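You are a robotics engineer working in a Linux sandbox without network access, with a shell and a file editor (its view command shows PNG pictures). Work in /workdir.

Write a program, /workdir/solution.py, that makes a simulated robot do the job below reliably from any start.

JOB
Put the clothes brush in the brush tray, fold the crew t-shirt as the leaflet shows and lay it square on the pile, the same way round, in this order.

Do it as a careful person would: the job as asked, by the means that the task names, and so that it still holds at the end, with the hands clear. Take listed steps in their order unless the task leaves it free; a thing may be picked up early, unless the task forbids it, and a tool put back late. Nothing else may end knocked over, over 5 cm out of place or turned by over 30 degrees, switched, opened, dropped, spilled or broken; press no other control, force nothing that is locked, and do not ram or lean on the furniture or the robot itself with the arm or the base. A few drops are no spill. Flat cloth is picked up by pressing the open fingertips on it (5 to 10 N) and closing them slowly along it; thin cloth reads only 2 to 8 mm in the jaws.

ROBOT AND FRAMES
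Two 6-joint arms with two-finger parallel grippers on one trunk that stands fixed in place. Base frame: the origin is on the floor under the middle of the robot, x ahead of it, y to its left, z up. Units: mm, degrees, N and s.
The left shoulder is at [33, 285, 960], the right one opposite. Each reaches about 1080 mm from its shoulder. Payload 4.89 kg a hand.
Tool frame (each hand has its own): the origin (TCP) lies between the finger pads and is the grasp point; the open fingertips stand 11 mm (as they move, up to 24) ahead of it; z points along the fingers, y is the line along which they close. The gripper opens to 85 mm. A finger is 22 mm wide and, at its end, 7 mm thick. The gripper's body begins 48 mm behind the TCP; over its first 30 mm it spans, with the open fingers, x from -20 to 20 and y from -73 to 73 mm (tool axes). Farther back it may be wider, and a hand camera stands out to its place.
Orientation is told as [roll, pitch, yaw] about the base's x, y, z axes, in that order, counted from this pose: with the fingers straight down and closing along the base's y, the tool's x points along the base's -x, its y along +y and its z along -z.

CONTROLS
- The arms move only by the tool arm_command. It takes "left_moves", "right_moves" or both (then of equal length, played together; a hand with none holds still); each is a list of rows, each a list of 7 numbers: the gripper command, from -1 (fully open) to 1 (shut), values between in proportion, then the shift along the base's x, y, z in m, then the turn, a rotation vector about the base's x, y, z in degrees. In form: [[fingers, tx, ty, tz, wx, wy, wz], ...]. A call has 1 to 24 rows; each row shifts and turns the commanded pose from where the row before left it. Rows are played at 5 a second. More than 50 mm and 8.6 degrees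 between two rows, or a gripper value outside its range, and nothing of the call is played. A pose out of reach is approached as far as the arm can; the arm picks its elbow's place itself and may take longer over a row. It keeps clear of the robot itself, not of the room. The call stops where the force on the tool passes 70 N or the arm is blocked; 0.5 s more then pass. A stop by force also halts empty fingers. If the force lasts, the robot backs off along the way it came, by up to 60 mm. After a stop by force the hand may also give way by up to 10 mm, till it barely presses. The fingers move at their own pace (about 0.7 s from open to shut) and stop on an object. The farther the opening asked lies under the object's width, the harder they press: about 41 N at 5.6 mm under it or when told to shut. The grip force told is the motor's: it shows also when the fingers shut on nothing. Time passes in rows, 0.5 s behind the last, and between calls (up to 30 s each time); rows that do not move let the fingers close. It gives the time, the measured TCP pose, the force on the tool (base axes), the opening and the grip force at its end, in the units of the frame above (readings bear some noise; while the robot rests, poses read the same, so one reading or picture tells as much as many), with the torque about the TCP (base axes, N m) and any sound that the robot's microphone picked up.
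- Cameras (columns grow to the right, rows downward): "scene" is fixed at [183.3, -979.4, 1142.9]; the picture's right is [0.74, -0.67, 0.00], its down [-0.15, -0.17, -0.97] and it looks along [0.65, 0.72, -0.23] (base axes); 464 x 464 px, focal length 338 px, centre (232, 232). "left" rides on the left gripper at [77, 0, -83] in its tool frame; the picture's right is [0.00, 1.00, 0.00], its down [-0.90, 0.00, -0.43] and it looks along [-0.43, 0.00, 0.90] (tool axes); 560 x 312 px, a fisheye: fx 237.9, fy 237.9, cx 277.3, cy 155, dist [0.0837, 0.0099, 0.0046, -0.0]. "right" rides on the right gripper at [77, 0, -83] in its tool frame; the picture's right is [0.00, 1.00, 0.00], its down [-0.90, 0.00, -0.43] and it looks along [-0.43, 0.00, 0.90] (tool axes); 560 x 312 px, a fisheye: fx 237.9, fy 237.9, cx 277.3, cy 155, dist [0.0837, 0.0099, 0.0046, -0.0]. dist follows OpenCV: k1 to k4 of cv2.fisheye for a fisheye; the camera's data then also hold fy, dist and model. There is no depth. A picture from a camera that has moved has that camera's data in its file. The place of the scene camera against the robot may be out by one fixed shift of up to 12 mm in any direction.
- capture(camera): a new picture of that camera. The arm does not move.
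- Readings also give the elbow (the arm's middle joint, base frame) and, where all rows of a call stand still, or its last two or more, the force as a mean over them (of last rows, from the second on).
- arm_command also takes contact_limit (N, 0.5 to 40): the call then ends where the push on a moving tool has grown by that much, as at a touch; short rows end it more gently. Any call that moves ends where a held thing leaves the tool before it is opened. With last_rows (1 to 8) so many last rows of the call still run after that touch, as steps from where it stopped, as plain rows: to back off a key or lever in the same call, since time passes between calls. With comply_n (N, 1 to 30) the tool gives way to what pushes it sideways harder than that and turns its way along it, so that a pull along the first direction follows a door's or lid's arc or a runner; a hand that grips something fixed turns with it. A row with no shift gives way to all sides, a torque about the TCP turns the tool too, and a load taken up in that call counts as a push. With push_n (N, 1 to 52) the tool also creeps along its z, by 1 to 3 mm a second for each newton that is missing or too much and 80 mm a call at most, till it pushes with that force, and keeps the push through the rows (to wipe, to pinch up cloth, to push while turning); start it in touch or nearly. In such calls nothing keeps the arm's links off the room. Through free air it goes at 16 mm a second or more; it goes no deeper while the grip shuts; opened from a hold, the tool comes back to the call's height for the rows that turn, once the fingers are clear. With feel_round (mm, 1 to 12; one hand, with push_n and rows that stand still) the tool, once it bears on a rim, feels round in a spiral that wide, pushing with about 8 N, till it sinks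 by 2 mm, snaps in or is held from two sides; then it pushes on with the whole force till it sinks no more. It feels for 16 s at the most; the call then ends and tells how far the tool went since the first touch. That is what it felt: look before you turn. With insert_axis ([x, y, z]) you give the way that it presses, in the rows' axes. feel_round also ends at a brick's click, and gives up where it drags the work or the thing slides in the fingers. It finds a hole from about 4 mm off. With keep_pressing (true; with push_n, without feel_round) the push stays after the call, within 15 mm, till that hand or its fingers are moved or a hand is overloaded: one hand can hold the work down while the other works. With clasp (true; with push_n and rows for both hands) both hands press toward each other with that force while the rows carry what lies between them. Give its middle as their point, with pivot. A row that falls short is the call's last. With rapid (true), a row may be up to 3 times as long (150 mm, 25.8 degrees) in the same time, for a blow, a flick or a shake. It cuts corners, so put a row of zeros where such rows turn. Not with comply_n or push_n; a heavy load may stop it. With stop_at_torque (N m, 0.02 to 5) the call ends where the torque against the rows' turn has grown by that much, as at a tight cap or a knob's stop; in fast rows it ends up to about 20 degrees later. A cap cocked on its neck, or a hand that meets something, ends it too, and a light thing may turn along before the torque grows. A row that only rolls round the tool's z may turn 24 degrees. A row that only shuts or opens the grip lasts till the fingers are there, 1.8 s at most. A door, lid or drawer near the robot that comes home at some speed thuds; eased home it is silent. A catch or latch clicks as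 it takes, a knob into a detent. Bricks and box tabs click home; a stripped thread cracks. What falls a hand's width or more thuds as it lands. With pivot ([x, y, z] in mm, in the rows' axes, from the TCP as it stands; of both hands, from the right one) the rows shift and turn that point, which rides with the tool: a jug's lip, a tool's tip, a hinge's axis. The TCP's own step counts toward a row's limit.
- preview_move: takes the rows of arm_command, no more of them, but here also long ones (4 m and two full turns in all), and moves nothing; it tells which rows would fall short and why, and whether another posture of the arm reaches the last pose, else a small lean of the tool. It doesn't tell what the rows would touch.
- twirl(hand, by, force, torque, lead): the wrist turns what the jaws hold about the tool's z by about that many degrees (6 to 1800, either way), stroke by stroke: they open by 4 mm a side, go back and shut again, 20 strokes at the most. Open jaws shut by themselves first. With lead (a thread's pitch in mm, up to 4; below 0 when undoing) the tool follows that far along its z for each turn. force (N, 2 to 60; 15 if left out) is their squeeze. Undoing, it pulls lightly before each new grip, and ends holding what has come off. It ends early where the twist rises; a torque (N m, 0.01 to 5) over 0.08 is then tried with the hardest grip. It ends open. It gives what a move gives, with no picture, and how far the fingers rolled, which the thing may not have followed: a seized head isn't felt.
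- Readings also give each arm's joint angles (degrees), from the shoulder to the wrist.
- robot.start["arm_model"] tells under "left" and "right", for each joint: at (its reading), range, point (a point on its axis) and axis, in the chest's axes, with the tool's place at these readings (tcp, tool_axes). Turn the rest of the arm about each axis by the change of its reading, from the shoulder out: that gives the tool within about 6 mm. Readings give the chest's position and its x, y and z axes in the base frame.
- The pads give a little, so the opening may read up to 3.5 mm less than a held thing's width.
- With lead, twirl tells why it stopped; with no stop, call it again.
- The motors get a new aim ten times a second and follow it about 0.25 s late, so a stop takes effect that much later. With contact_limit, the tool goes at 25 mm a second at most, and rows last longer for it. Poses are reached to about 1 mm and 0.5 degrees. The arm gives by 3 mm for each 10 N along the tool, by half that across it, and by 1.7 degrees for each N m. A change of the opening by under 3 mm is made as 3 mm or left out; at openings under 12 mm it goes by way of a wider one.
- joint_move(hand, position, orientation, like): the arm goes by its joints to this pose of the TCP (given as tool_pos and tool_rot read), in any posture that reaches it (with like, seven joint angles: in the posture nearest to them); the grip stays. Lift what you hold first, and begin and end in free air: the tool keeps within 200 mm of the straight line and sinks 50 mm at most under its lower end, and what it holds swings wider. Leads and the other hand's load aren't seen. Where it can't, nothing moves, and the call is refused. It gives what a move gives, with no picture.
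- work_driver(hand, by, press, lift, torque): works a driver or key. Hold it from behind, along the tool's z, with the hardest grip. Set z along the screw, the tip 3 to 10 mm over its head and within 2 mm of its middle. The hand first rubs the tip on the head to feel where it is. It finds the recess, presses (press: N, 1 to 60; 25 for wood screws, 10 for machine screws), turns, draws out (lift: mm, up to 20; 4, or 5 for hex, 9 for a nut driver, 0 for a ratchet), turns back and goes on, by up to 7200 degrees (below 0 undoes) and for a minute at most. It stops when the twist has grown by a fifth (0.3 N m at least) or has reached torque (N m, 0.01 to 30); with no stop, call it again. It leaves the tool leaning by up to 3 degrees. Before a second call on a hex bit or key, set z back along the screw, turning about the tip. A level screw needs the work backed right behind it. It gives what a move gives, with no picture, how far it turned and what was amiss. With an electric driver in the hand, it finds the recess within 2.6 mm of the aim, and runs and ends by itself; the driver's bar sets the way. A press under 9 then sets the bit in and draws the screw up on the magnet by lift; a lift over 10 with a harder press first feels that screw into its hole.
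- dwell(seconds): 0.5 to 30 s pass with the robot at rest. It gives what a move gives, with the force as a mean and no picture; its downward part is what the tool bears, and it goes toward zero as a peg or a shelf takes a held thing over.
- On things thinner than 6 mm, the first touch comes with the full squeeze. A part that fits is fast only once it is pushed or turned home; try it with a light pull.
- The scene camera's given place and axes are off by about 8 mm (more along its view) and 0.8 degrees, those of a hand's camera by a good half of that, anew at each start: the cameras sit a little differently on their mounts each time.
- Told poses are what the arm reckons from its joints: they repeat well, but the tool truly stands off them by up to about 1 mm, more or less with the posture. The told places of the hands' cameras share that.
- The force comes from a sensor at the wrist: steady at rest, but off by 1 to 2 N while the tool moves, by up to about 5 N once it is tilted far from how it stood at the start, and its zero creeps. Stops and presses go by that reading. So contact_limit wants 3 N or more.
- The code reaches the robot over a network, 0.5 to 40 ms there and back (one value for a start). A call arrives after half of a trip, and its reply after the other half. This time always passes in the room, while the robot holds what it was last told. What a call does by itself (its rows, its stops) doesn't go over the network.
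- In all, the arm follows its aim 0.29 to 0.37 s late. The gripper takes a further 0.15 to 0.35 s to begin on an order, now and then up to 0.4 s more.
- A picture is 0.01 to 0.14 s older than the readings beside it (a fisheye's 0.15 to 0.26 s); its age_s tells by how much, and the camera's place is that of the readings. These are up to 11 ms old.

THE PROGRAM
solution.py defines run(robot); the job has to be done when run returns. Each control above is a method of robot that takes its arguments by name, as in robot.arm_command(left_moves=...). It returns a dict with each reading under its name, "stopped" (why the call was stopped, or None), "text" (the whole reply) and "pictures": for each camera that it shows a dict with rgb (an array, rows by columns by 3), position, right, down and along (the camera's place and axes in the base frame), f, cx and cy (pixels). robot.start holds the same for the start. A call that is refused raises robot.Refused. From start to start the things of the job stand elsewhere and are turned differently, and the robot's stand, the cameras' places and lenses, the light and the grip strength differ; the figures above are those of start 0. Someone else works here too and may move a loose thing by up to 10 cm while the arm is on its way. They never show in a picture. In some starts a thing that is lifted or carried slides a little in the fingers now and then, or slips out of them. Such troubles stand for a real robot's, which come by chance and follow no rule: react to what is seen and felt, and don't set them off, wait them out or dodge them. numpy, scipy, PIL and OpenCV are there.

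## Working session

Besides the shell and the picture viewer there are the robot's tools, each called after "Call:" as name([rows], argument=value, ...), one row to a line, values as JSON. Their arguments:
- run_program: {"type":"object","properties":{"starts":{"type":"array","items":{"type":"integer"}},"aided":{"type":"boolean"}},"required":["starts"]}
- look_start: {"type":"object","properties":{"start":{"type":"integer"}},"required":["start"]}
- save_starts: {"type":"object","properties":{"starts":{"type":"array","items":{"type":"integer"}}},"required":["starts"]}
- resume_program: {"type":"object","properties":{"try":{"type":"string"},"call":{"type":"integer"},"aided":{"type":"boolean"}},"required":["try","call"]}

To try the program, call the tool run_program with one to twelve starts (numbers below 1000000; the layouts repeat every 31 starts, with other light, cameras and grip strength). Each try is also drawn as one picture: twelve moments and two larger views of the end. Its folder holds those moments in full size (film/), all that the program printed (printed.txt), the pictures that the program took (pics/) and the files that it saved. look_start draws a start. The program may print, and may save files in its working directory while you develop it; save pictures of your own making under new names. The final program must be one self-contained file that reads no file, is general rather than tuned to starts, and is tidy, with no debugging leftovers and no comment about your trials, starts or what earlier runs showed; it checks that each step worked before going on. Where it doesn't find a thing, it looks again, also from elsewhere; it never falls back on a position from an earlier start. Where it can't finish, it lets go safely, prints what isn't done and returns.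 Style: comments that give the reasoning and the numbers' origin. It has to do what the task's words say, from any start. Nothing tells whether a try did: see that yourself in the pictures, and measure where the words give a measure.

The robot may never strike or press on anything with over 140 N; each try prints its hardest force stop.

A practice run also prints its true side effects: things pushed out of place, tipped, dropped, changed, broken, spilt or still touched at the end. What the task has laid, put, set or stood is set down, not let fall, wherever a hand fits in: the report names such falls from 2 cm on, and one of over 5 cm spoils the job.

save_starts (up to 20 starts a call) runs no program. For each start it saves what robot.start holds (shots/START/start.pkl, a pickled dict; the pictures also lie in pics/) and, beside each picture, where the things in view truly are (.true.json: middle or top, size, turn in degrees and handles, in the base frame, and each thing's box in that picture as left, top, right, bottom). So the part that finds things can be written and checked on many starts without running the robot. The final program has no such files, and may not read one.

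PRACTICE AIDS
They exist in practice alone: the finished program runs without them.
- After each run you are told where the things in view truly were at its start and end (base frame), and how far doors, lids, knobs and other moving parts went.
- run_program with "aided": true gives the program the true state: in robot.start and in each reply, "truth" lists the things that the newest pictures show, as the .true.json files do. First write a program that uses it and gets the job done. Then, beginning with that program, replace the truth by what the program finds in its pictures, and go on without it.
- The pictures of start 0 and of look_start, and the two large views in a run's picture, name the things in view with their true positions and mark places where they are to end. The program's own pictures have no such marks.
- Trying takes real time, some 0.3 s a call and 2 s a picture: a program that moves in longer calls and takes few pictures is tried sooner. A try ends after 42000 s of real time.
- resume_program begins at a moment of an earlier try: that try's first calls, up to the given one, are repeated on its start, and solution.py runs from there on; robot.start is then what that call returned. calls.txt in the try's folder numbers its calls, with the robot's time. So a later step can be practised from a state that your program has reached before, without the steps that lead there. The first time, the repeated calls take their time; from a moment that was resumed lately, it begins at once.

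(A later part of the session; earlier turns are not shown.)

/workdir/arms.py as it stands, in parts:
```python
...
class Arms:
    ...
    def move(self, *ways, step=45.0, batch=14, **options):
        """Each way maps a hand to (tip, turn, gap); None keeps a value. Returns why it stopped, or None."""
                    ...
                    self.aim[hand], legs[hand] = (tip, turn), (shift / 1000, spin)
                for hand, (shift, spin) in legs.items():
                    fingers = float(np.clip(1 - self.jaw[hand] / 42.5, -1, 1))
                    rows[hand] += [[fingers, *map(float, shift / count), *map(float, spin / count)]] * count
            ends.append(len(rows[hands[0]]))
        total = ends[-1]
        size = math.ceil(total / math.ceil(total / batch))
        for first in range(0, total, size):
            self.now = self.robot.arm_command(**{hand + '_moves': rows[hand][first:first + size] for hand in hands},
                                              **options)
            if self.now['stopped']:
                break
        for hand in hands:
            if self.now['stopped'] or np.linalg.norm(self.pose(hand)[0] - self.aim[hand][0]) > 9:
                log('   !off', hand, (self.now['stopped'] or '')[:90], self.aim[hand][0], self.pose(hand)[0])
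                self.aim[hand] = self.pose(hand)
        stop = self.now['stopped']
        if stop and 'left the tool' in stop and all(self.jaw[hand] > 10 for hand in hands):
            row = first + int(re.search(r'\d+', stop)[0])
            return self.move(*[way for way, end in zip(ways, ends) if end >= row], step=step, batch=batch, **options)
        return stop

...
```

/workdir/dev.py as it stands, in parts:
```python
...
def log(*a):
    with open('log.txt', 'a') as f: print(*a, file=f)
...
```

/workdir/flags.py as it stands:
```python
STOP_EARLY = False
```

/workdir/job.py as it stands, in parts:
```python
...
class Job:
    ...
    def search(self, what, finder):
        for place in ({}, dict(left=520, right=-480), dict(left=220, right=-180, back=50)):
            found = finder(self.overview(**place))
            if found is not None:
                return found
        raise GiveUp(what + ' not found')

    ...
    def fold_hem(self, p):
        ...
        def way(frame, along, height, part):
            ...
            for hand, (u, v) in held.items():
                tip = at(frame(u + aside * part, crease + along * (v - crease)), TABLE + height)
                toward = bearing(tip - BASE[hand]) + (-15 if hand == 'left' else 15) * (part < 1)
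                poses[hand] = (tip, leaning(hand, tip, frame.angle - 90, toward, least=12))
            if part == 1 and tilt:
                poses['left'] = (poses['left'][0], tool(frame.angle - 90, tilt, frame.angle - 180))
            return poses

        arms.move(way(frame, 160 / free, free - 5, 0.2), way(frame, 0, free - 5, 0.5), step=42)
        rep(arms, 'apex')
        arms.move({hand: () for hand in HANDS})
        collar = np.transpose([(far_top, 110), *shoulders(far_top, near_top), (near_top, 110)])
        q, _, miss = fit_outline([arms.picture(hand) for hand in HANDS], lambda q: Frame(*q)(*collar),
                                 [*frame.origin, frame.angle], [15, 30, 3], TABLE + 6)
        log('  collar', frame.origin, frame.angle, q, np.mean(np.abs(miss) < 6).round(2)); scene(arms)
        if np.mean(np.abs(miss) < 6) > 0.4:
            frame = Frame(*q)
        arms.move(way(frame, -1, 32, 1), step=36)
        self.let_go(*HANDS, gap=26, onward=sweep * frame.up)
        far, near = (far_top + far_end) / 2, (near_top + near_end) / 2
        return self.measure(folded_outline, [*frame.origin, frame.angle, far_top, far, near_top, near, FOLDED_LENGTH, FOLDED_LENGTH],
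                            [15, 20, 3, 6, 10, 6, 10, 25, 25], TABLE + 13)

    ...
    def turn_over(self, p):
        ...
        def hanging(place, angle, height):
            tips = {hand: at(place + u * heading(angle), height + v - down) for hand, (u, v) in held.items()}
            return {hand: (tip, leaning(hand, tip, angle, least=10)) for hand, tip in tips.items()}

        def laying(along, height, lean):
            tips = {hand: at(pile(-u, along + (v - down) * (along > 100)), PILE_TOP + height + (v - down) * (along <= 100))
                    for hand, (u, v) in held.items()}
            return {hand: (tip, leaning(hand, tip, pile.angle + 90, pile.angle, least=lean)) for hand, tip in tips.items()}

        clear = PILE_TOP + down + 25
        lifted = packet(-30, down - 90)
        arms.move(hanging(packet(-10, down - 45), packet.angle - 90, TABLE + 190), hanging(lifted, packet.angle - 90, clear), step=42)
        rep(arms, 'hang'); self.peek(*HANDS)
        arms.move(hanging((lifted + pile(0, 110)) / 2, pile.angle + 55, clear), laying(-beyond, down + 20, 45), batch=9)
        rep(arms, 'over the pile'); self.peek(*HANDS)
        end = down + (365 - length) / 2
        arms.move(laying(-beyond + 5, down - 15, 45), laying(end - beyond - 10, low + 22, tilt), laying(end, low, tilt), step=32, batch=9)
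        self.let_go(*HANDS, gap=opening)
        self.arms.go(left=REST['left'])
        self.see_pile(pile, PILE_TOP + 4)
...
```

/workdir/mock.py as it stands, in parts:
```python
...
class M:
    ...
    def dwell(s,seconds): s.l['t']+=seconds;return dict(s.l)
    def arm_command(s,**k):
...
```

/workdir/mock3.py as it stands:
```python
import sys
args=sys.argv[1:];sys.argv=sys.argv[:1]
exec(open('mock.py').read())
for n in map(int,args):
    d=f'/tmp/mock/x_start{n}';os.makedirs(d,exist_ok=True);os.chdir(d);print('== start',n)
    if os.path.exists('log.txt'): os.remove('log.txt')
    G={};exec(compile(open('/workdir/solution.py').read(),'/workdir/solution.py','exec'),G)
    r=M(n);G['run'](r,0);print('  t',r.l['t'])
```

Call:
run_program(starts=[0,9,23,31,32,54,59], aided=true)

```text
start 0: the program ran to its end; ended at 107 s after 49 calls; force stops 0; side effects: none; picture: runs/018_start0/film.png
truly, at the start (base frame, mm): clothes brush middle [821.0, -484.0, 796.0], turned -78.0 degrees; crew tray top [726.0, 347.0, 744.0], turned 8.0 degrees; orange crew t-shirt middle [845.0, 15.0, 749.0], its own corners (two of the hem, then the upper outer ends) [[927.0, -86.0, 775.0], [772.0, 81.0, 765.0], [892.0, -300.0, 741.0], [832.0, 367.0, 741.0]], the middle of its top edge [1032.0, 58.0, 742.0], 50% lying open; brush tray middle [726.0, 347.0, 751.0], turned 8.0 degrees
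truly, at the end (base frame, mm): clothes brush middle [821.0, -484.0, 796.0], turned -78.0 degrees; crew tray top [726.0, 347.0, 744.0], turned 8.0 degrees; orange crew t-shirt middle [845.0, 15.0, 749.0], its own corners (two of the hem, then the upper outer ends) [[927.0, -86.0, 775.0], [772.0, 81.0, 765.0], [892.0, -300.0, 741.0], [832.0, 367.0, 741.0]], the middle of its top edge [1032.0, 58.0, 742.0], 50% lying open; folded crew t-shirt middle [833.0, -496.0, 769.0], turned -88.0 degrees; folded crew t-shirt middle [838.0, -491.0, 749.0], turned -91.0 degrees; brush tray middle [726.0, 347.0, 751.0], turned 8.0 degrees

start 9: the program ran to its end; ended at 98 s after 47 calls; force stops 0; side effects: none; picture: runs/018_start9/film.png
truly, at the start (base frame, mm): clothes brush middle [833.0, -436.0, 796.0], turned -76.0 degrees; crew tray top [684.0, 375.0, 744.0], turned 11.0 degrees; orange crew t-shirt middle [845.0, 65.0, 749.0], its own corners (two of the hem, then the upper outer ends) [[927.0, -36.0, 775.0], [772.0, 131.0, 765.0], [892.0, -250.0, 741.0], [832.0, 417.0, 741.0]], the middle of its top edge [1032.0, 108.0, 742.0], 50% lying open; brush tray middle [684.0, 375.0, 751.0], turned 11.0 degrees; folded crew t-shirt middle [844.0, -448.0, 769.0], turned -87.0 degrees; folded crew t-shirt middle [848.0, -441.0, 749.0], turned -90.0 degrees
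truly, at the end (base frame, mm): clothes brush middle [833.0, -436.0, 796.0], turned -76.0 degrees; crew tray top [684.0, 375.0, 744.0], turned 11.0 degrees; orange crew t-shirt middle [845.0, 65.0, 749.0], its own corners (two of the hem, then the upper outer ends) [[927.0, -36.0, 775.0], [772.0, 131.0, 765.0], [892.0, -250.0, 741.0], [832.0, 417.0, 741.0]], the middle of its top edge [1032.0, 108.0, 742.0], 50% lying open; folded crew t-shirt middle [844.0, -448.0, 769.0], turned -87.0 degrees; folded crew t-shirt middle [848.0, -441.0, 749.0], turned -90.0 degrees; brush tray middle [684.0, 375.0, 751.0], turned 11.0 degrees

start 23: the program ran to its end; ended at 98 s after 46 calls; force stops 0; side effects: none; picture: runs/018_start23/film.png
truly, at the start (base frame, mm): clothes brush middle [876.0, -315.0, 796.0], turned -75.0 degrees; crew tray top [746.0, 529.0, 744.0], turned -17.0 degrees; orange crew t-shirt middle [895.0, 215.0, 749.0], its own corners (two of the hem, then the upper outer ends) [[977.0, 114.0, 775.0], [822.0, 281.0, 765.0], [942.0, -100.0, 741.0], [883.0, 567.0, 741.0]], the middle of its top edge [1082.0, 258.0, 742.0], 50% lying open; brush tray middle [746.0, 529.0, 751.0], turned -17.0 degrees
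truly, at the end (base frame, mm): clothes brush middle [876.0, -315.0, 796.0], turned -75.0 degrees; crew tray top [746.0, 529.0, 744.0], turned -17.0 degrees; orange crew t-shirt middle [895.0, 215.0, 749.0], its own corners (two of the hem, then the upper outer ends) [[977.0, 114.0, 775.0], [822.0, 281.0, 765.0], [942.0, -100.0, 741.0], [883.0, 567.0, 741.0]], the middle of its top edge [1082.0, 258.0, 742.0], 50% lying open; folded crew t-shirt middle [888.0, -327.0, 769.0], turned -86.0 degrees; folded crew t-shirt middle [892.0, -319.0, 749.0], turned -89.0 degrees; brush tray middle [746.0, 529.0, 751.0], turned -17.0 degrees

start 31: the program ran to its end; ended at 101 s after 71 calls; force stops 0; side effects: none; picture: runs/018_start31/film.png
truly, at the start (base frame, mm): clothes brush middle [821.0, -484.0, 796.0], turned -78.0 degrees; crew tray top [726.0, 347.0, 744.0], turned 8.0 degrees; orange crew t-shirt middle [845.0, 15.0, 749.0], its own corners (two of the hem, then the upper outer ends) [[927.0, -86.0, 775.0], [772.0, 81.0, 765.0], [892.0, -300.0, 741.0], [832.0, 367.0, 741.0]], the middle of its top edge [1032.0, 58.0, 742.0], 50% lying open; brush tray middle [726.0, 347.0, 751.0], turned 8.0 degrees
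truly, at the end (base frame, mm): clothes brush middle [747.0, 344.0, 760.0], turned -170.0 degrees; crew tray top [737.0, 347.0, 744.0], turned 8.0 degrees; orange crew t-shirt middle [845.0, 15.0, 749.0], its own corners (two of the hem, then the upper outer ends) [[927.0, -86.0, 775.0], [772.0, 81.0, 765.0], [892.0, -300.0, 741.0], [833.0, 367.0, 741.0]], the middle of its top edge [1032.0, 58.0, 742.0], 50% lying open

start 32: the program ran to its end; ended at 108 s after 75 calls; force stops 0; side effects: none; picture: runs/018_start32/film.png
truly, at the start (base frame, mm): clothes brush middle [839.0, -383.0, 796.0], turned -85.0 degrees; crew tray top [698.0, 391.0, 744.0], turned -21.0 degrees; orange crew t-shirt middle [845.0, 115.0, 749.0], its own corners (two of the hem, then the upper outer ends) [[927.0, 14.0, 775.0], [772.0, 181.0, 765.0], [892.0, -199.0, 741.0], [832.0, 468.0, 741.0]], the middle of its top edge [1032.0, 159.0, 742.0], 50% lying open; brush tray middle [698.0, 391.0, 751.0], turned -21.0 degrees
truly, at the end (base frame, mm): clothes brush middle [703.0, 381.0, 760.0], turned 160.0 degrees; crew tray top [702.0, 388.0, 744.0], turned -21.0 degrees; orange crew t-shirt middle [845.0, 115.0, 749.0], its own corners (two of the hem, then the upper outer ends) [[927.0, 14.0, 775.0], [772.0, 181.0, 765.0], [892.0, -199.0, 741.0], [832.0, 468.0, 741.0]], the middle of its top edge [1032.0, 159.0, 742.0], 50% lying open

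start 54: the program ran to its end; ended at 107 s after 74 calls; force stops 0; side effects: none; picture: runs/018_start54/film.png
truly, at the start (base frame, mm): clothes brush middle [876.0, -315.0, 796.0], turned -75.0 degrees; crew tray top [746.0, 529.0, 744.0], turned -17.0 degrees; orange crew t-shirt middle [895.0, 215.0, 749.0], its own corners (two of the hem, then the upper outer ends) [[977.0, 114.0, 775.0], [822.0, 281.0, 765.0], [942.0, -100.0, 741.0], [883.0, 567.0, 741.0]], the middle of its top edge [1082.0, 258.0, 742.0], 50% lying open; brush tray middle [746.0, 529.0, 751.0], turned -17.0 degrees
truly, at the end (base frame, mm): clothes brush middle [742.0, 521.0, 760.0], turned 163.0 degrees; crew tray top [748.0, 529.0, 744.0], turned -17.0 degrees; orange crew t-shirt middle [895.0, 215.0, 749.0], its own corners (two of the hem, then the upper outer ends) [[977.0, 114.0, 775.0], [822.0, 281.0, 765.0], [942.0, -100.0, 741.0], [883.0, 567.0, 741.0]], the middle of its top edge [1082.0, 258.0, 742.0], 50% lying open

start 59: the program ran to its end; ended at 106 s after 74 calls; force stops 0; side effects: none; picture: runs/018_start59/film.png
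truly, at the start (base frame, mm): clothes brush middle [828.0, -461.0, 796.0], turned -69.0 degrees; crew tray top [679.0, 234.0, 744.0], turned -2.0 degrees; orange crew t-shirt middle [845.0, 65.0, 749.0], its own corners (two of the hem, then the upper outer ends) [[927.0, -36.0, 775.0], [772.0, 131.0, 765.0], [892.0, -249.0, 741.0], [832.0, 418.0, 741.0]], the middle of its top edge [1032.0, 109.0, 742.0], 50% lying open; brush tray middle [679.0, 234.0, 751.0], turned -2.0 degrees
truly, at the end (base frame, mm): clothes brush middle [682.0, 230.0, 760.0], turned 178.0 degrees; crew tray top [679.0, 236.0, 744.0], turned -2.0 degrees; orange crew t-shirt middle [845.0, 65.0, 749.0], its own corners (two of the hem, then the upper outer ends) [[927.0, -36.0, 775.0], [772.0, 131.0, 765.0], [892.0, -249.0, 741.0], [832.0, 418.0, 741.0]], the middle of its top edge [1032.0, 109.0, 742.0], 50% lying open
```

```bash
cd /workdir; grep -H '!off' runs/018_*/log.txt | cut -c1-230; for s in 31 32 54 59; do grep -E "^tray" runs/018_start$s/log.txt | cut -c1-150; echo; done; grep -E "lean|press|apex|hang|over the|before" runs/018_start0/log.txt | cut -c1-170; ls runs/018_start0/pics
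```

```text
runs/018_start31/log.txt:   !off right stopped in row 12 (right hand): the force on the tool changed by as much as was asked; the [692. 194. 735.] [692.8 195.5 749.7]
runs/018_start31/log.txt:   !off left stopped in row 12 (left hand): the force on the tool changed by as much as was asked; the  [731.6 341.6 739. ] [733.8 342.9 756. ]
runs/018_start32/log.txt:   !off right stopped in row 12 (right hand): the force on the tool changed by as much as was asked; the [ 692. -182.  735.] [ 692.1 -181.2  749.5]
runs/018_start32/log.txt:   !off left stopped in row 11 (left hand): the force on the tool changed by as much as was asked; the  [697.5 384.3 739. ] [696.7 385.2 754.2]
runs/018_start54/log.txt:   !off right stopped in row 12 (right hand): the force on the tool changed by as much as was asked; the [ 764. -118.  735.] [ 763.7 -117.6  748.9]
runs/018_start54/log.txt:   !off left stopped in row 11 (left hand): the force on the tool changed by as much as was asked; the  [742.3 526.5 739. ] [741.3 526.4 754.7]
runs/018_start59/log.txt:   !off right stopped in row 12 (right hand): the force on the tool changed by as much as was asked; the [ 692. -238.  735.] [ 692.3 -237.9  748.6]
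runs/018_start59/log.txt:   !off left stopped in row 12 (left hand): the force on the tool changed by as much as was asked; the  [679.8 231.9 739. ] [680.9 232.7 755.7]
tray [730.6 348.5] 98.13010215759277
tray [726.9 345.9] 97.72182559967041 [185.7 101.9] brush (array([735.2, 340.5, 775. ]), -81.86989784240723)
tray grip t=71.3 real=230 l:[713.6 433.8 750.3] F[0.3, 0.1, 0.3] gap 2.8/28.8 r:[ 560.1 -620.4 1079.1] F[-0.4, 1.1, -0.3] gap 85.1/0.0 
tray [714. 586.] 180.0 [186.  82.] brush (array([720.6, 596.9, 775. ]), -1.909149169921875)
tray [715. 586.] 180.0 [184.  82.] brush (array([721. , 597.6, 775. ]), -3.1798324584960938)
tray grip t=91.6 real=301 l:[625.  585.3 750.3] F[-0.3, -0.7, 1.7] gap 2.8/28.9 r:[ 690.  -299.8 1194.5] F[-0.4, 0.2, 0.1] gap 85.1/0.1 
tray [738.1 345.4] 97.90716314315796 [186.9 102. ] brush (array([747.8, 340.9, 775. ]), -80.27242088317871)

tray [700.  390.9] 69.44395446777344
tray [699.6 390. ] 69.44395446777344 [187.6 100.5] brush (array([697.3, 382.5, 775. ]), 69.22774505615234)
tray grip t=73.6 real=213 l:[730.8 473.1 749.8] F[0.5, -0.2, -0.3] gap 2.9/16.3 r:[ 561.1 -620.5 1079.8] F[-0.2, 0.0, 0.6] gap 84.8/0.0 
tray [716. 690.] 180.0 [186.  95.] brush (array([723.1, 686.5, 775. ]), -4.573921203613281)
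tray [716. 690.] 180.0 [186.  95.] brush (array([723.5, 685.7, 775. ]), -4.635459899902344)
tray grip t=96.8 real=278 l:[626.9 689.9 749.3] F[0.3, 0.3, -0.1] gap 2.9/16.8 r:[ 690.3 -301.9 1194.6] F[-0.3, -0.2, 0.1] gap 84.8/0.0 
tray [704.1 385.6] 69.04422760009766 [187.9 101.1] brush (array([703.5, 378.8, 775. ]), 70.34617614746094)

tray [744.3 533.2] 73.0724868774414
tray [744.9 531. ] 73.03385162353516 [185.7  99.1] brush (array([739.6, 522.7, 775. ]), 72.47443389892578)
tray grip t=72.7 real=224 l:[771.7 615.6 750.5] F[-0.7, -0.3, 0.5] gap 2.9/29.3 r:[ 559.9 -620.7 1079.4] F[0.2, 0.1, 0.1] gap 85.3/0.1 
tray [765. 800.] 180.0 [184.  95.] brush (array([774.6, 789.3, 775. ]), 0.0)
tray [767. 798.] 180.0 [184.  95.] brush (array([775.6, 790. , 775. ]), -3.012786865234375)
tray grip t=95.7 real=292 l:[677.8 796.6 749.5] F[-1.0, -0.7, 0.6] gap 2.9/29.5 r:[ 689.8 -300.2 1195. ] F[-0.4, 0.2, -0.2] gap 85.3/0.0 
tray [746.4 531.3] 73.0724868774414 [185.8  99.4] brush (array([740.8, 521.7, 775. ]), 71.56504821777344)

tray [680.1 238.9] 87.79740142822266
tray [677.7 235.1] 87.51044464111328 [188.4 101.6] brush (array([680.7, 230.7, 775. ]), 87.87889862060547)
tray grip t=72.1 real=223 l:[680.1 323.6 749.5] F[0.1, 0.6, -0.3] gap 2.9/20.4 r:[ 560.6 -620.6 1079. ] F[-0.1, -0.2, 0.1] gap 85.2/0.0 
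tray [713. 650.] 180.0 [188.  95.] brush (array([719.3, 651.1, 775. ]), -3.366455078125)
tray [713. 650.] 180.0 [188.  95.] brush (array([718.6, 651.1, 775. ]), -3.2704925537109375)
tray grip t=94.5 real=290 l:[623.7 649.8 749.6] F[0.1, 0.2, -0.2] gap 2.9/20.1 r:[ 690.4 -300.  1194.4] F[-0.3, -0.5, 0.0] gap 85.2/0.1 
tray [678.3 237.1] 87.27368927001953 [188.6 101.5] brush (array([681.2, 230.1, 775. ]), 87.79740142822266)

press t=7.0 real=19 l:[865.4 362.5 834.2] F[-0.6, 0.2, 0.1] gap 30.0/0.0 r:[ 751.5 -177.4  835.5] F[0.3, -0.1, 0.0] gap 29.5/0.0 
  lean 24
press t=18.1 real=47 l:[ 872.5 -141.2  835. ] F[1.0, 0.0, -2.0] gap 40.4/0.0 r:[ 638.  -143.   836.2] F[0.8, -2.3, -0.1] gap 40.4/0.0 
apex t=23.9 real=65 l:[ 873.2  118.  1015.7] F[-0.3, -0.4, -0.8] gap 0.0/29.5 r:[ 638.9  119.3 1017.3] F[-0.1, 0.0, 0.5] gap 0.0/30.3 
  before letting go t=29.0 real=82 l:[873.6 397.5 835. ] F[0.2, -0.6, -0.7] gap 0.0/29.3 r:[641.1 403.  837. ] F[-0.6, -1.0, 1.3] gap 0.0/29.9 
  lean 9
press t=58.9 real=154 l:[874.9 132.4 834.9] F[0.2, 0.3, -0.2] gap 40.4/0.0 r:[638.8 134.3 834.8] F[0.4, -0.3, 0.8] gap 40.8/0.1 
hang t=64.0 real=170 l:[ 845.1  243.5 1138. ] F[-0.1, -0.4, -0.3] gap 0.0/29.7 r:[ 608.8  244.  1137.3] F[-0.1, -0.9, -0.2] gap 0.0/27.2 
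over the pile t=69.2 real=184 l:[1003.7   55.2 1133.3] F[2.2, -1.3, -3.0] gap 0.0/30.1 r:[1021.7 -177.6 1133.7] F[1.3, -3.6, -0.5] gap 0.0/27.3 
  before letting go t=74.9 real=199 l:[635.8  21.4 835.3] F[2.3, -0.9, -3.0] gap 0.0/30.8 r:[ 653.  -211.   833.6] F[2.3, -2.8, -0.5] gap 0.0/27.3 
000_left.json
000_left.png
000_right.json
000_right.png
000_scene.json
000_scene.png
005_scene.json
005_scene.png
013_scene.json
013_scene.png
038_scene.json
038_scene.png
```

```bash
cd /workdir; grep -H -i "not done" runs/01[1-6]_*/log.txt runs/00*/printed.txt runs/01[0-6]_*/printed.txt 2>/dev/null | cut -c1-260 | head -12; for s in 63 64 76 86; do python - $s <<'E'
import re,sys
L=open(f'/workdir/runs/016_start{sys.argv[1]}/log.txt').read().split('\n');p=None;o=[]
for l in L:
    m=re.search(r'^(.*?) t=([\d.]+) real=(\d+)',l)
    if m:
        c=(float(m[2]),int(m[3]))
        if p and m[1].strip()=='shut': o.append((round(c[0]-p[0],1),c[1]-p[1]))
        p=c
print(sys.argv[1],o,p)
E
done
```

```text
runs/011_start31/log.txt:Not done: tray not found
runs/011_start37/log.txt:Not done: the brush is not in the tray
runs/011_start54/log.txt:Not done: tray not found
runs/011_start60/log.txt:Not done: brush or tray not found
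runs/012_start0/log.txt:Not done: the controller broke the call off; the robot may have moved
runs/012_start10/log.txt:Not done: the cloth would not come up
runs/012_start19/log.txt:Not done: the controller broke the call off; the robot may have moved
runs/012_start23/log.txt:Not done: the brush is not in the tray
runs/012_start24/log.txt:Not done: the controller broke the call off; the robot may have moved
runs/012_start6/log.txt:Not done: the cloth would not come up
runs/012_start7/log.txt:Not done: the controller broke the call off; the robot may have moved
runs/012_start9/log.txt:Not done: the cloth would not come up
63 [(1.4, 123), (1.5, 103), (1.5, 120), (1.4, 105)] (259.5, 7040)
64 [(2.6, 231), (2.2, 187), (1.5, 84), (2.1, 156)] (269.4, 7221)
76 [(1.9, 170), (1.6, 135), (1.6, 84), (1.8, 149)] (282.0, 7169)
86 [(1.6, 152), (1.6, 127), (3.1, 280), (2.5, 11), (2.5, 10)] (246.3, 6652)
```

```bash
cd /workdir; python - <<'E'
s=open('arms.py').read()
s=s.replace('''            self.now = self.robot.arm_command(**{hand + '_moves': rows[hand][first:first + size] for hand in hands},
                                              **options)
            if self.now['stopped']:
''','''            try:
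                self.now = self.robot.arm_command(**{hand + '_moves': rows[hand][first:first + size] for hand in hands},
                                                  **options)
            except self.robot.Refused as refusal:
                log('   !refused', refusal)
                if 'may have moved' not in str(refusal):
                    raise
                self.now = {**self.robot.dwell(seconds=0.5), 'stopped': 'broken off in row 1'}
            if self.now['stopped']:
''')
s=s.replace("if stop and 'left the tool' in stop and all(self.jaw[hand] > 10 for hand in hands):","if stop and ('broken off' in stop or 'left the tool' in stop and all(self.jaw[hand] > 10 for hand in hands)):")
open('arms.py','w').write(s)
s=open('job.py').read()
s=s.replace("hanging(lifted, packet.angle - 90, clear), step=42)","hanging(lifted, packet.angle - 90, clear), step=42, batch=9)")
s=s.replace("way(frame, 0, free - 5, 0.5), step=42)","way(frame, 0, free - 5, 0.5), step=42, batch=10)").replace("arms.move(way(frame, -1, 32, 1), step=36)","arms.move(way(frame, -1, 32, 1), step=36, batch=10)")
open('job.py','w').write(s)
E
sh mk.sh find.py dev.py flags.py job.py stubs.py; python mock3.py 0 23; sh mk.sh find.py dev.py flags.py job.py; cp job.py job_019.py; python -c "
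L=[0,9,1,2,6,23,10,7,19,14,24,25];print([l+31*(k+3) for k,l in enumerate(L)])"
```

```text
== start 0
  draw_near
  fold_hem
  bring_pile
  turn_over
  return_pile
  t 137.0
== start 23
  draw_near
  fold_hem
  bring_pile
  turn_over
  return_pile
  t 131.6
[93, 133, 156, 188, 223, 271, 289, 317, 360, 386, 427, 459]
```

Call:
run_program(starts=[93,133,156,188,223,271,289,317,360,386,427,459], aided=true)

```text
start 93: the program ran to its end; ended at 248 s after 216 calls; force stops 0; side effects: crew pile was pushed out of place; picture: runs/019_start93/film.png
truly, at the start (base frame, mm): clothes brush middle [821.0, -484.0, 796.0], turned -78.0 degrees; crew tray top [726.0, 347.0, 744.0], turned 8.0 degrees; orange crew t-shirt middle [845.0, 15.0, 749.0], its own corners (two of the hem, then the upper outer ends) [[927.0, -86.0, 775.0], [772.0, 81.0, 765.0], [892.0, -300.0, 741.0], [832.0, 367.0, 741.0]], the middle of its top edge [1032.0, 58.0, 742.0], 50% lying open; brush tray middle [726.0, 347.0, 751.0], turned 8.0 degrees; folded crew t-shirt middle [833.0, -496.0, 769.0], turned -88.0 degrees; folded crew t-shirt middle [838.0, -491.0, 749.0], turned -91.0 degrees
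truly, at the end (base frame, mm): clothes brush middle [719.0, 597.0, 760.0], turned -93.0 degrees; crew tray top [714.0, 594.0, 744.0], turned 90.0 degrees; orange crew t-shirt middle [811.0, -75.0, 789.0], its own corners (two of the hem, then the upper outer ends) [[937.0, 27.0, 781.0], [941.0, -183.0, 762.0], [915.0, -97.0, 799.0], [920.0, -29.0, 793.0]], the middle of its top edge [966.0, -55.0, 742.0], 31% lying open
Not done: pile not found

start 133: the program ran to its end; ended at 248 s after 218 calls; force stops 0; side effects: crew pile was pushed out of place; picture: runs/019_start133/film.png
truly, at the start (base frame, mm): clothes brush middle [833.0, -436.0, 796.0], turned -76.0 degrees; crew tray top [684.0, 375.0, 744.0], turned 11.0 degrees; orange crew t-shirt middle [845.0, 65.0, 749.0], its own corners (two of the hem, then the upper outer ends) [[927.0, -36.0, 775.0], [772.0, 131.0, 765.0], [892.0, -250.0, 741.0], [832.0, 417.0, 741.0]], the middle of its top edge [1032.0, 108.0, 742.0], 50% lying open; brush tray middle [684.0, 375.0, 751.0], turned 11.0 degrees
truly, at the end (base frame, mm): clothes brush middle [724.0, 645.0, 760.0], turned -92.0 degrees; crew tray top [715.0, 649.0, 744.0], turned 90.0 degrees; orange crew t-shirt middle [799.0, -63.0, 791.0], its own corners (two of the hem, then the upper outer ends) [[928.0, 60.0, 784.0], [947.0, -185.0, 785.0], [887.0, -97.0, 790.0], [861.0, -5.0, 784.0]], the middle of its top edge [985.0, -40.0, 768.0], 32% lying open
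Not done: pile not found

start 156: the program ran to its end; ended at 256 s after 217 calls; force stops 0; side effects: crew pile was pushed out of place; picture: runs/019_start156/film.png
truly, at the start (base frame, mm): clothes brush middle [839.0, -383.0, 796.0], turned -85.0 degrees; crew tray top [698.0, 391.0, 744.0], turned -21.0 degrees; orange crew t-shirt middle [845.0, 115.0, 749.0], its own corners (two of the hem, then the upper outer ends) [[927.0, 14.0, 775.0], [772.0, 181.0, 765.0], [892.0, -199.0, 741.0], [832.0, 468.0, 741.0]], the middle of its top edge [1032.0, 159.0, 742.0], 50% lying open; brush tray middle [698.0, 391.0, 751.0], turned -21.0 degrees
truly, at the end (base frame, mm): clothes brush middle [721.0, 690.0, 760.0], turned -94.0 degrees; crew tray top [714.0, 697.0, 744.0], turned 90.0 degrees; orange crew t-shirt middle [811.0, -82.0, 788.0], its own corners (two of the hem, then the upper outer ends) [[938.0, -16.0, 788.0], [960.0, -215.0, 769.0], [921.0, -100.0, 788.0], [914.0, -52.0, 784.0]], the middle of its top edge [991.0, -61.0, 768.0], 33% lying open
Not done: pile not found

start 188: the program ran to its end; ended at 247 s after 211 calls; force stops 0; side effects: crew pile was pushed out of place; picture: runs/019_start188/film.png
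truly, at the start (base frame, mm): clothes brush middle [843.0, -310.0, 796.0], turned -86.0 degrees; crew tray top [677.0, 456.0, 744.0], turned -1.0 degrees; orange crew t-shirt middle [845.0, 215.0, 749.0], its own corners (two of the hem, then the upper outer ends) [[927.0, 114.0, 775.0], [772.0, 281.0, 765.0], [892.0, -100.0, 741.0], [833.0, 567.0, 741.0]], the middle of its top edge [1032.0, 258.0, 742.0], 50% lying open; brush tray middle [677.0, 456.0, 751.0], turned -1.0 degrees; folded crew t-shirt middle [853.0, -323.0, 769.0], turned -96.0 degrees; folded crew t-shirt middle [858.0, -325.0, 749.0], turned -99.0 degrees
truly, at the end (base frame, mm): clothes brush middle [720.0, 788.0, 760.0], turned -92.0 degrees; crew tray top [714.0, 789.0, 744.0], turned 90.0 degrees; orange crew t-shirt middle [803.0, -69.0, 787.0], its own corners (two of the hem, then the upper outer ends) [[914.0, 99.0, 773.0], [954.0, -203.0, 756.0], [925.0, -113.0, 784.0], [897.0, -6.0, 784.0]], the middle of its top edge [965.0, -44.0, 752.0], 33% lying open
Not done: pile not found

start 223: the program ran to its end; ended at 246 s after 211 calls; force stops 0; side effects: crew pile was pushed out of place; picture: runs/019_start223/film.png
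truly, at the start (base frame, mm): clothes brush middle [890.0, -363.0, 796.0], turned -67.0 degrees; crew tray top [753.0, 386.0, 744.0], turned -7.0 degrees; orange crew t-shirt middle [895.0, 165.0, 749.0], its own corners (two of the hem, then the upper outer ends) [[977.0, 64.0, 775.0], [822.0, 231.0, 765.0], [942.0, -149.0, 741.0], [882.0, 518.0, 741.0]], the middle of its top edge [1082.0, 209.0, 742.0], 50% lying open; brush tray middle [753.0, 386.0, 751.0], turned -7.0 degrees
truly, at the end (base frame, mm): clothes brush middle [770.0, 745.0, 760.0], turned -92.0 degrees; crew tray top [764.0, 746.0, 744.0], turned 90.0 degrees; orange crew t-shirt middle [818.0, -80.0, 790.0], its own corners (two of the hem, then the upper outer ends) [[940.0, 11.0, 781.0], [963.0, -207.0, 769.0], [943.0, -107.0, 786.0], [871.0, -28.0, 787.0]], the middle of its top edge [1005.0, -44.0, 768.0], 32% lying open
Not done: pile not found

start 271: the program ran to its end; ended at 261 s after 216 calls; force stops 0; side effects: crew pile was pushed out of place; picture: runs/019_start271/film.png
truly, at the start (base frame, mm): clothes brush middle [876.0, -315.0, 796.0], turned -75.0 degrees; crew tray top [746.0, 529.0, 744.0], turned -17.0 degrees; orange crew t-shirt middle [895.0, 215.0, 749.0], its own corners (two of the hem, then the upper outer ends) [[977.0, 114.0, 775.0], [822.0, 281.0, 765.0], [942.0, -100.0, 741.0], [883.0, 567.0, 741.0]], the middle of its top edge [1082.0, 258.0, 742.0], 50% lying open; brush tray middle [746.0, 529.0, 751.0], turned -17.0 degrees; folded crew t-shirt middle [888.0, -327.0, 769.0], turned -86.0 degrees; folded crew t-shirt middle [892.0, -319.0, 749.0], turned -89.0 degrees
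truly, at the end (base frame, mm): clothes brush middle [774.0, 781.0, 760.0], turned -95.0 degrees; crew tray top [765.0, 789.0, 744.0], turned 90.0 degrees; orange crew t-shirt middle [830.0, -101.0, 787.0], its own corners (two of the hem, then the upper outer ends) [[958.0, 30.0, 784.0], [949.0, -268.0, 741.0], [954.0, -154.0, 789.0], [915.0, -69.0, 784.0]], the middle of its top edge [1007.0, -79.0, 770.0], 33% lying open
Not done: pile not found

start 289: the program ran to its end; ended at 248 s after 214 calls; force stops 0; side effects: crew pile was pushed out of place; picture: runs/019_start289/film.png
truly, at the start (base frame, mm): clothes brush middle [876.0, -371.0, 796.0], turned -83.0 degrees; crew tray top [755.0, 383.0, 744.0], turned -20.0 degrees; orange crew t-shirt middle [895.0, 115.0, 749.0], its own corners (two of the hem, then the upper outer ends) [[977.0, 14.0, 775.0], [822.0, 181.0, 765.0], [942.0, -200.0, 741.0], [882.0, 467.0, 741.0]], the middle of its top edge [1082.0, 158.0, 742.0], 50% lying open; folded crew t-shirt middle [886.0, -384.0, 769.0], turned -94.0 degrees; brush tray middle [755.0, 383.0, 751.0], turned -20.0 degrees; folded crew t-shirt middle [891.0, -385.0, 749.0], turned -96.0 degrees
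truly, at the end (base frame, mm): clothes brush middle [773.0, 693.0, 760.0], turned -94.0 degrees; crew tray top [764.0, 693.0, 744.0], turned 90.0 degrees; orange crew t-shirt middle [814.0, -81.0, 789.0], its own corners (two of the hem, then the upper outer ends) [[936.0, 36.0, 789.0], [951.0, -225.0, 759.0], [928.0, -94.0, 785.0], [895.0, -19.0, 784.0]], the middle of its top edge [997.0, -53.0, 776.0], 33% lying open
Not done: pile not found

start 317: the program ran to its end; ended at 93 s after 74 calls; force stops 0; side effects: none; picture: runs/019_start317/film.png
truly, at the start (base frame, mm): clothes brush middle [830.0, -501.0, 796.0], turned -73.0 degrees; crew tray top [720.0, 348.0, 744.0], turned 1.0 degrees; orange crew t-shirt middle [845.0, 15.0, 749.0], its own corners (two of the hem, then the upper outer ends) [[927.0, -86.0, 775.0], [772.0, 81.0, 765.0], [892.0, -300.0, 741.0], [832.0, 367.0, 741.0]], the middle of its top edge [1032.0, 58.0, 742.0], 50% lying open; folded crew t-shirt middle [842.0, -512.0, 769.0], turned -83.0 degrees; folded crew t-shirt middle [845.0, -501.0, 749.0], turned -86.0 degrees; brush tray middle [720.0, 348.0, 751.0], turned 1.0 degrees
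truly, at the end (base frame, mm): clothes brush middle [720.0, 594.0, 760.0], turned -94.0 degrees; crew tray top [714.0, 594.0, 744.0], turned 90.0 degrees; orange crew t-shirt middle [845.0, 15.0, 749.0], its own corners (two of the hem, then the upper outer ends) [[927.0, -86.0, 775.0], [772.0, 81.0, 765.0], [892.0, -300.0, 741.0], [832.0, 367.0, 741.0]], the middle of its top edge [1032.0, 58.0, 742.0], 50% lying open; folded crew t-shirt middle [842.0, -512.0, 769.0], turned -83.0 degrees; folded crew t-shirt middle [845.0, -501.0, 749.0], turned -86.0 degrees
Not done: the shirt's collar was not found

start 360: the program ran to its end; ended at 245 s after 216 calls; force stops 0; side effects: crew pile was pushed out of place; crew pile was pushed out of place; picture: runs/019_start360/film.png
truly, at the start (base frame, mm): clothes brush middle [851.0, -472.0, 796.0], turned -82.0 degrees; crew tray top [709.0, 315.0, 744.0], turned 10.0 degrees; orange crew t-shirt middle [845.0, 65.0, 749.0], its own corners (two of the hem, then the upper outer ends) [[927.0, -36.0, 775.0], [772.0, 131.0, 765.0], [892.0, -250.0, 741.0], [832.0, 417.0, 741.0]], the middle of its top edge [1032.0, 108.0, 742.0], 50% lying open; brush tray middle [709.0, 315.0, 751.0], turned 10.0 degrees; folded crew t-shirt middle [861.0, -485.0, 769.0], turned -93.0 degrees; folded crew t-shirt middle [866.0, -486.0, 749.0], turned -96.0 degrees
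truly, at the end (base frame, mm): clothes brush middle [718.0, 647.0, 760.0], turned -93.0 degrees; crew tray top [714.0, 648.0, 744.0], turned 90.0 degrees; orange crew t-shirt middle [803.0, -83.0, 791.0], its own corners (two of the hem, then the upper outer ends) [[934.0, 27.0, 791.0], [954.0, -212.0, 781.0], [898.0, -91.0, 785.0], [871.0, -30.0, 786.0]], the middle of its top edge [987.0, -55.0, 769.0], 32% lying open
Not done: pile not found

start 386: the program ran to its end; ended at 245 s after 213 calls; force stops 0; side effects: crew pile was pushed out of place; picture: runs/019_start386/film.png
truly, at the start (base frame, mm): clothes brush middle [859.0, -419.0, 796.0], turned -72.0 degrees; crew tray top [677.0, 416.0, 744.0], turned -6.0 degrees; orange crew t-shirt middle [845.0, 115.0, 749.0], its own corners (two of the hem, then the upper outer ends) [[927.0, 14.0, 775.0], [772.0, 181.0, 765.0], [892.0, -200.0, 741.0], [832.0, 467.0, 741.0]], the middle of its top edge [1032.0, 158.0, 742.0], 50% lying open; brush tray middle [677.0, 416.0, 751.0], turned -6.0 degrees
truly, at the end (base frame, mm): clothes brush middle [721.0, 696.0, 760.0], turned -93.0 degrees; crew tray top [714.0, 698.0, 744.0], turned 90.0 degrees; orange crew t-shirt middle [803.0, -76.0, 787.0], its own corners (two of the hem, then the upper outer ends) [[928.0, 72.0, 784.0], [943.0, -242.0, 743.0], [919.0, -112.0, 784.0], [895.0, -31.0, 784.0]], the middle of its top edge [980.0, -57.0, 774.0], 34% lying open
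Not done: pile not found

start 427: the program ran to its end; ended at 93 s after 69 calls; force stops 0; side effects: none; picture: runs/019_start427/film.png
truly, at the start (base frame, mm): clothes brush middle [855.0, -376.0, 796.0], turned -80.0 degrees; crew tray top [707.0, 481.0, 744.0], turned -3.0 degrees; orange crew t-shirt middle [845.0, 165.0, 749.0], its own corners (two of the hem, then the upper outer ends) [[927.0, 64.0, 775.0], [772.0, 231.0, 765.0], [892.0, -150.0, 741.0], [832.0, 517.0, 741.0]], the middle of its top edge [1032.0, 208.0, 742.0], 50% lying open; brush tray middle [707.0, 481.0, 751.0], turned -3.0 degrees
truly, at the end (base frame, mm): clothes brush middle [709.0, 480.0, 760.0], turned 177.0 degrees; crew tray top [707.0, 481.0, 744.0], turned -3.0 degrees; orange crew t-shirt middle [845.0, 165.0, 749.0], its own corners (two of the hem, then the upper outer ends) [[927.0, 64.0, 775.0], [772.0, 231.0, 765.0], [892.0, -150.0, 741.0], [832.0, 517.0, 741.0]], the middle of its top edge [1032.0, 208.0, 742.0], 50% lying open; brush tray middle [707.0, 481.0, 751.0], turned -3.0 degrees
Not done: the tray would not move

start 459: the program ran to its end; ended at 256 s after 228 calls; force stops 0; side effects: crew pile was pushed out of place; picture: runs/019_start459/film.png
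truly, at the start (base frame, mm): clothes brush middle [842.0, -514.0, 796.0], turned -90.0 degrees; crew tray top [689.0, 236.0, 744.0], turned 5.0 degrees; orange crew t-shirt middle [845.0, 15.0, 749.0], its own corners (two of the hem, then the upper outer ends) [[927.0, -86.0, 775.0], [772.0, 81.0, 765.0], [892.0, -300.0, 741.0], [832.0, 367.0, 741.0]], the middle of its top edge [1032.0, 58.0, 742.0], 50% lying open; brush tray middle [689.0, 236.0, 751.0], turned 5.0 degrees; folded crew t-shirt middle [851.0, -528.0, 769.0], turned -101.0 degrees; folded crew t-shirt middle [855.0, -524.0, 749.0], turned -103.0 degrees
truly, at the end (base frame, mm): clothes brush middle [715.0, 596.0, 760.0], turned -91.0 degrees; crew tray top [712.0, 599.0, 744.0], turned 90.0 degrees; orange crew t-shirt middle [800.0, -84.0, 788.0], its own corners (two of the hem, then the upper outer ends) [[914.0, 32.0, 783.0], [942.0, -235.0, 755.0], [931.0, -114.0, 785.0], [888.0, -6.0, 784.0]], the middle of its top edge [983.0, -54.0, 768.0], 33% lying open
Not done: pile not found
```

```bash
cd /workdir; ls runs/019_start133/pics/*.png | xargs -n1 basename | tr '\n' ' '; sed -n '/== draw_near/,$p' runs/019_start133/log.txt | grep -v "press t=" | cut -c1-260
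```

```text
000_left.png 000_right.png 000_scene.png 002_left.png 003_right.png 006_left.png 007_right.png 009_left.png 010_right.png 012_left.png 013_right.png 016_left.png 017_right.png 019_left.png 020_right.png 024_right.png 037_left.png 038_right.png 043_left.png 051_left.png 059_left.png 067_left.png 070_left.png 071_right.png 073_right.png 075_left.png 076_right.png 079_left.png 080_right.png 082_left.png 083_right.png 085_left.png 086_right.png 092_left.png 093_right.png 097_left.png 098_right.png 099_scene.png 107_right.png 108_scene.png 113_right.png 114_scene.png 116_left.png 117_scene.png 120_left.png 121_right.png 122_scene.png 125_right.png 128_left.png 129_right.png 133_left.png 134_right.png 135_scene.png 137_left.png 138_right.png 139_scene.png 142_left.png 143_right.png 144_scene.png 153_left.png 154_right.png 155_scene.png 158_left.png 159_right.png 163_left.png 164_right.png 168_left.png 169_right.png 170_scene.png 174_left.png 175_right.png 176_scene.png 179_left.png 180_right.png 181_scene.png 185_left.png 186_right.png 187_scene.png 190_right.png 197_right.png 201_left.png 202_right.png 205_left.png 206_right.png 209_left.png 210_right.png 211_scene.png 214_left.png 215_right.png 216_scene.png 219_left.png 220_right.png 221_scene.png 224_left.png 225_right.png 226_scene.png 232_right.png 235_left.png 236_right.png 238_left.png 239_right.png 241_left.png 242_right.png == draw_near
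  guess [ 757.   555.    90.5  137.4  137.3 -141.  -147.4  679.5  685.6]
  FIT   [ 764.9  556.1   90.4  133.6  140.8 -142.1 -150.3  680.5  685.6] seen 0.99 good 0.96
  measured t=159.1 real=2647 l:[ 689.5  497.9 1194.1] F[0.7, 0.1, -1.2] gap 85.2/0.1 r:[ 689.   -45.9 1194.2] F[-0.5, 0.1, -0.4] gap 85.2/0.1 
   truth {'name': 'orange crew t-shirt', 'centre': [774.0, 230.0, 746.0], 'corners': [[622.0, -130.0, 753.0], [904.0, -124.0, 744.0], [895.0, 527.0, 756.0], [625.0, 521.0, 752.0]], 'top_z': 772.0, 'own_corners': [[792.0, -123.0, 758.0], [700.0, -122.0, 751.0],
== fold_hem
  lean 25
  rim left [1.4 1.3 1. ]
  rim right [0.3 0.3 0.2]
  shut t=169.1 real=2950 l:[ 885.6 -113.   749.3] F[-0.7, 3.0, 4.2] gap 2.8/43.0 r:[ 642.2 -121.9  749.3] F[-0.2, 0.9, 4.3] gap 2.4/42.8 
  pinched t=170.2 real=3051 l:[ 884.9 -113.4  759. ] F[-0.8, 1.5, -2.0] gap 2.8/42.8 r:[ 642.  -121.9  760.1] F[-0.1, 0.0, -1.6] gap 2.4/43.3 
   truth {'name': 'orange crew t-shirt', 'centre': [773.0, 225.0, 747.0], 'corners': [[621.0, -121.0, 754.0], [899.0, -123.0, 757.0], [896.0, 523.0, 756.0], [627.0, 520.0, 752.0]], 'top_z': 776.0, 'own_corners': [[792.0, -132.0, 765.0], [697.0, -127.0, 760.0],
  held {'left': array([116.4, 657.8]), 'right': array([-126.7,  661.9])} free 290.83978838006794 slide 67.13403748593527
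apex t=174.7 real=3393 l:[ 883.2  121.7 1025.6] F[0.0, 0.9, -1.3] gap 2.8/42.2 r:[ 640.4  118.7 1025.5] F[-0.4, 0.7, -0.8] gap 2.4/43.0 
  collar [765.4 489. ] 90.42592267098784 [770.9 504.8  89.4] 0.96
   truth {'name': 'orange crew t-shirt', 'centre': [773.0, 231.0, 798.0], 'corners': [[622.0, 93.0, 793.0], [897.0, 113.0, 1025.0], [901.0, 474.0, 752.0], [630.0, 470.0, 753.0]], 'top_z': 1044.0, 'own_corners': [[845.0, 187.0, 1026.0], [692.0, 129.0, 1013.0], 
  before letting go t=180.4 real=3803 l:[884.8 426.7 771.3] F[0.0, 0.2, 0.5] gap 2.8/42.6 r:[641.9 430.  771.9] F[0.0, -0.4, -1.0] gap 2.4/43.0 
   truth {'name': 'orange crew t-shirt', 'centre': [773.0, 305.0, 752.0], 'corners': [[898.0, 159.0, 770.0], [911.0, 476.0, 751.0], [631.0, 479.0, 753.0], [621.0, 161.0, 776.0]], 'top_z': 790.0, 'own_corners': [[901.0, 432.0, 760.0], [693.0, 446.0, 761.0], [83
  guess [ 770.9  504.8   89.4  133.6  137.2 -142.1 -146.2  365.   365. ]
  FIT   [ 770.2  508.4   88.7  137.2  142.8 -147.7 -146.9  359.4  367.7] seen 1.0 good 0.95
  measured t=187.3 real=3955 l:[ 687.6  447.5 1194.6] F[0.3, 0.8, -0.1] gap 85.2/0.0 r:[ 688.4  -95.  1194.9] F[-0.1, 0.3, -0.2] gap 85.2/0.2 
   truth {'name': 'orange crew t-shirt', 'centre': [773.0, 305.0, 752.0], 'corners': [[898.0, 159.0, 770.0], [910.0, 476.0, 751.0], [631.0, 479.0, 752.0], [621.0, 160.0, 776.0]], 'top_z': 790.0, 'own_corners': [[899.0, 434.0, 762.0], [695.0, 452.0, 748.0], [83
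== bring_pile
goal [797.  -69.2]
  fit_pile [1024.4 -439.4    2.7  140.4  138.4 -139.9 -138.3  365.5  361.2] 0.94
pile [ 843.6 -447.8] 2.6592596966720277
   truth {'name': 'folded crew t-shirt', 'centre': [844.0, -448.0, 769.0], 'size': [286.0, 372.0, 20.0], 'yaw': -87.0, 'tilt': 0, 'foot_top_z': [760.0, 779.0]}
   truth {'name': 'folded crew t-shirt', 'centre': [848.0, -441.0, 749.0], 'size': [286.0, 372.0, 20.0], 'yaw': -90.0, 'tilt': 0, 'foot_top_z': [736.0, 762.0]}
  stroke side 90 slant 0.06 aside 11 way [-46.6 378.2] spin 2.3
  pushed t=199.6 real=4005 l:[ 557.9  562.8 1079.7] F[0.3, 0.4, -0.9] gap 85.2/0.0 r:[ 807.6 -215.6  737.4] F[-0.4, -1.2, -0.4] gap 85.2/0.7 
  fit_pile [ 972.   -46.4    7.3  140.9  137.4 -140.5 -137.4  364.8  365.4] 0.82
pile [792.4 -69.5] 7.3275594251295075
   truth {'name': 'folded crew t-shirt', 'centre': [794.0, -69.0, 769.0], 'size': [286.0, 372.0, 20.0], 'yaw': -83.0, 'tilt': 0, 'foot_top_z': [760.0, 779.0]}
   truth {'name': 'folded crew t-shirt', 'centre': [796.0, -61.0, 749.0], 'size': [286.0, 372.0, 20.0], 'yaw': -85.0, 'tilt': 0, 'foot_top_z': [736.0, 762.0]}
== turn_over
  lean 9
  rim left [-7.9 -7.9 -7.9]
  rim right [ -9.8 -10.9 -11.9]
  shut t=212.4 real=4308 l:[880.5 168.6 751.2] F[-0.2, 2.1, 11.6] gap 6.8/43.1 r:[638.  166.3 749.6] F[-1.0, 1.7, 6.4] gap 6.8/42.9 
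  pinched t=213.5 real=4403 l:[879.2 168.  758.1] F[1.2, 0.6, 0.6] gap 5.6/42.5 r:[638.5 164.5 759.5] F[0.4, 1.0, -0.1] gap 6.4/42.7 
   truth {'name': 'orange crew t-shirt', 'centre': [772.0, 298.0, 751.0], 'corners': [[615.0, 165.0, 768.0], [901.0, 167.0, 764.0], [906.0, 474.0, 753.0], [625.0, 469.0, 753.0]], 'top_z': 782.0, 'own_corners': [[897.0, 429.0, 764.0], [688.0, 441.0, 748.0], [82
  held {'left': array([120.2, 322.7]), 'right': array([-121.6,  325.7])}
hang t=218.0 real=4705 l:[ 850.3  275.5 1126. ] F[-0.4, 1.0, -1.6] gap 5.6/42.4 r:[ 609.5  276.4 1127.6] F[-0.4, 0.4, -1.8] gap 6.4/42.7 
   truth {'name': 'orange crew t-shirt', 'centre': [742.0, 282.0, 979.0], 'corners': [[870.0, 259.0, 980.0], [883.0, 327.0, 851.0], [619.0, 354.0, 860.0], [587.0, 276.0, 1136.0]], 'top_z': 1148.0, 'own_corners': [[827.0, 290.0, 832.0], [647.0, 292.0, 846.0], [
over the pile t=223.6 real=5015 l:[ 989.4   81.  1121.4] F[0.0, 1.0, -3.8] gap 4.8/42.7 r:[1021.3 -162.4 1122.8] F[-0.7, 0.1, -2.8] gap 6.0/43.1 
   truth {'name': 'orange crew t-shirt', 'centre': [1013.0, -36.0, 973.0], 'corners': [[982.0, -205.0, 842.0], [1045.0, -192.0, 825.0], [1026.0, 116.0, 828.0], [938.0, 88.0, 845.0]], 'top_z': 1138.0, 'own_corners': [[1001.0, 58.0, 822.0], [1011.0, -165.0, 831.
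  before letting go t=228.7 real=5334 l:[634.8  35.7 795.1] F[1.9, 0.8, -2.1] gap 4.8/43.0 r:[ 663.1 -208.7  793.6] F[2.1, 0.8, 0.5] gap 6.4/42.5 
   truth {'name': 'orange crew t-shirt', 'centre': [798.0, -63.0, 792.0], 'corners': [[653.0, -229.0, 802.0], [977.0, -213.0, 787.0], [950.0, 112.0, 781.0], [630.0, 55.0, 798.0]], 'top_z': 818.0, 'own_corners': [[928.0, 60.0, 784.0], [947.0, -185.0, 785.0], [8
  fit_pile [ 996.1  -71.3    3.3  142.   140.5 -140.2 -141.5  367.5  366.2] 0.43
  fit_pile [ 997.9  -28.6    5.7  140.   140.  -140.9 -140.5  365.   364.6] 0.44
  fit_pile [ 995.9  -27.3    5.   140.   140.  -140.1 -140.   365.7  364.5] 0.42
  fit_pile [ 997.7  -22.6    8.8  140.1  141.3 -142.2 -141.   365.3  364.7] 0.39
Not done: pile not found
```

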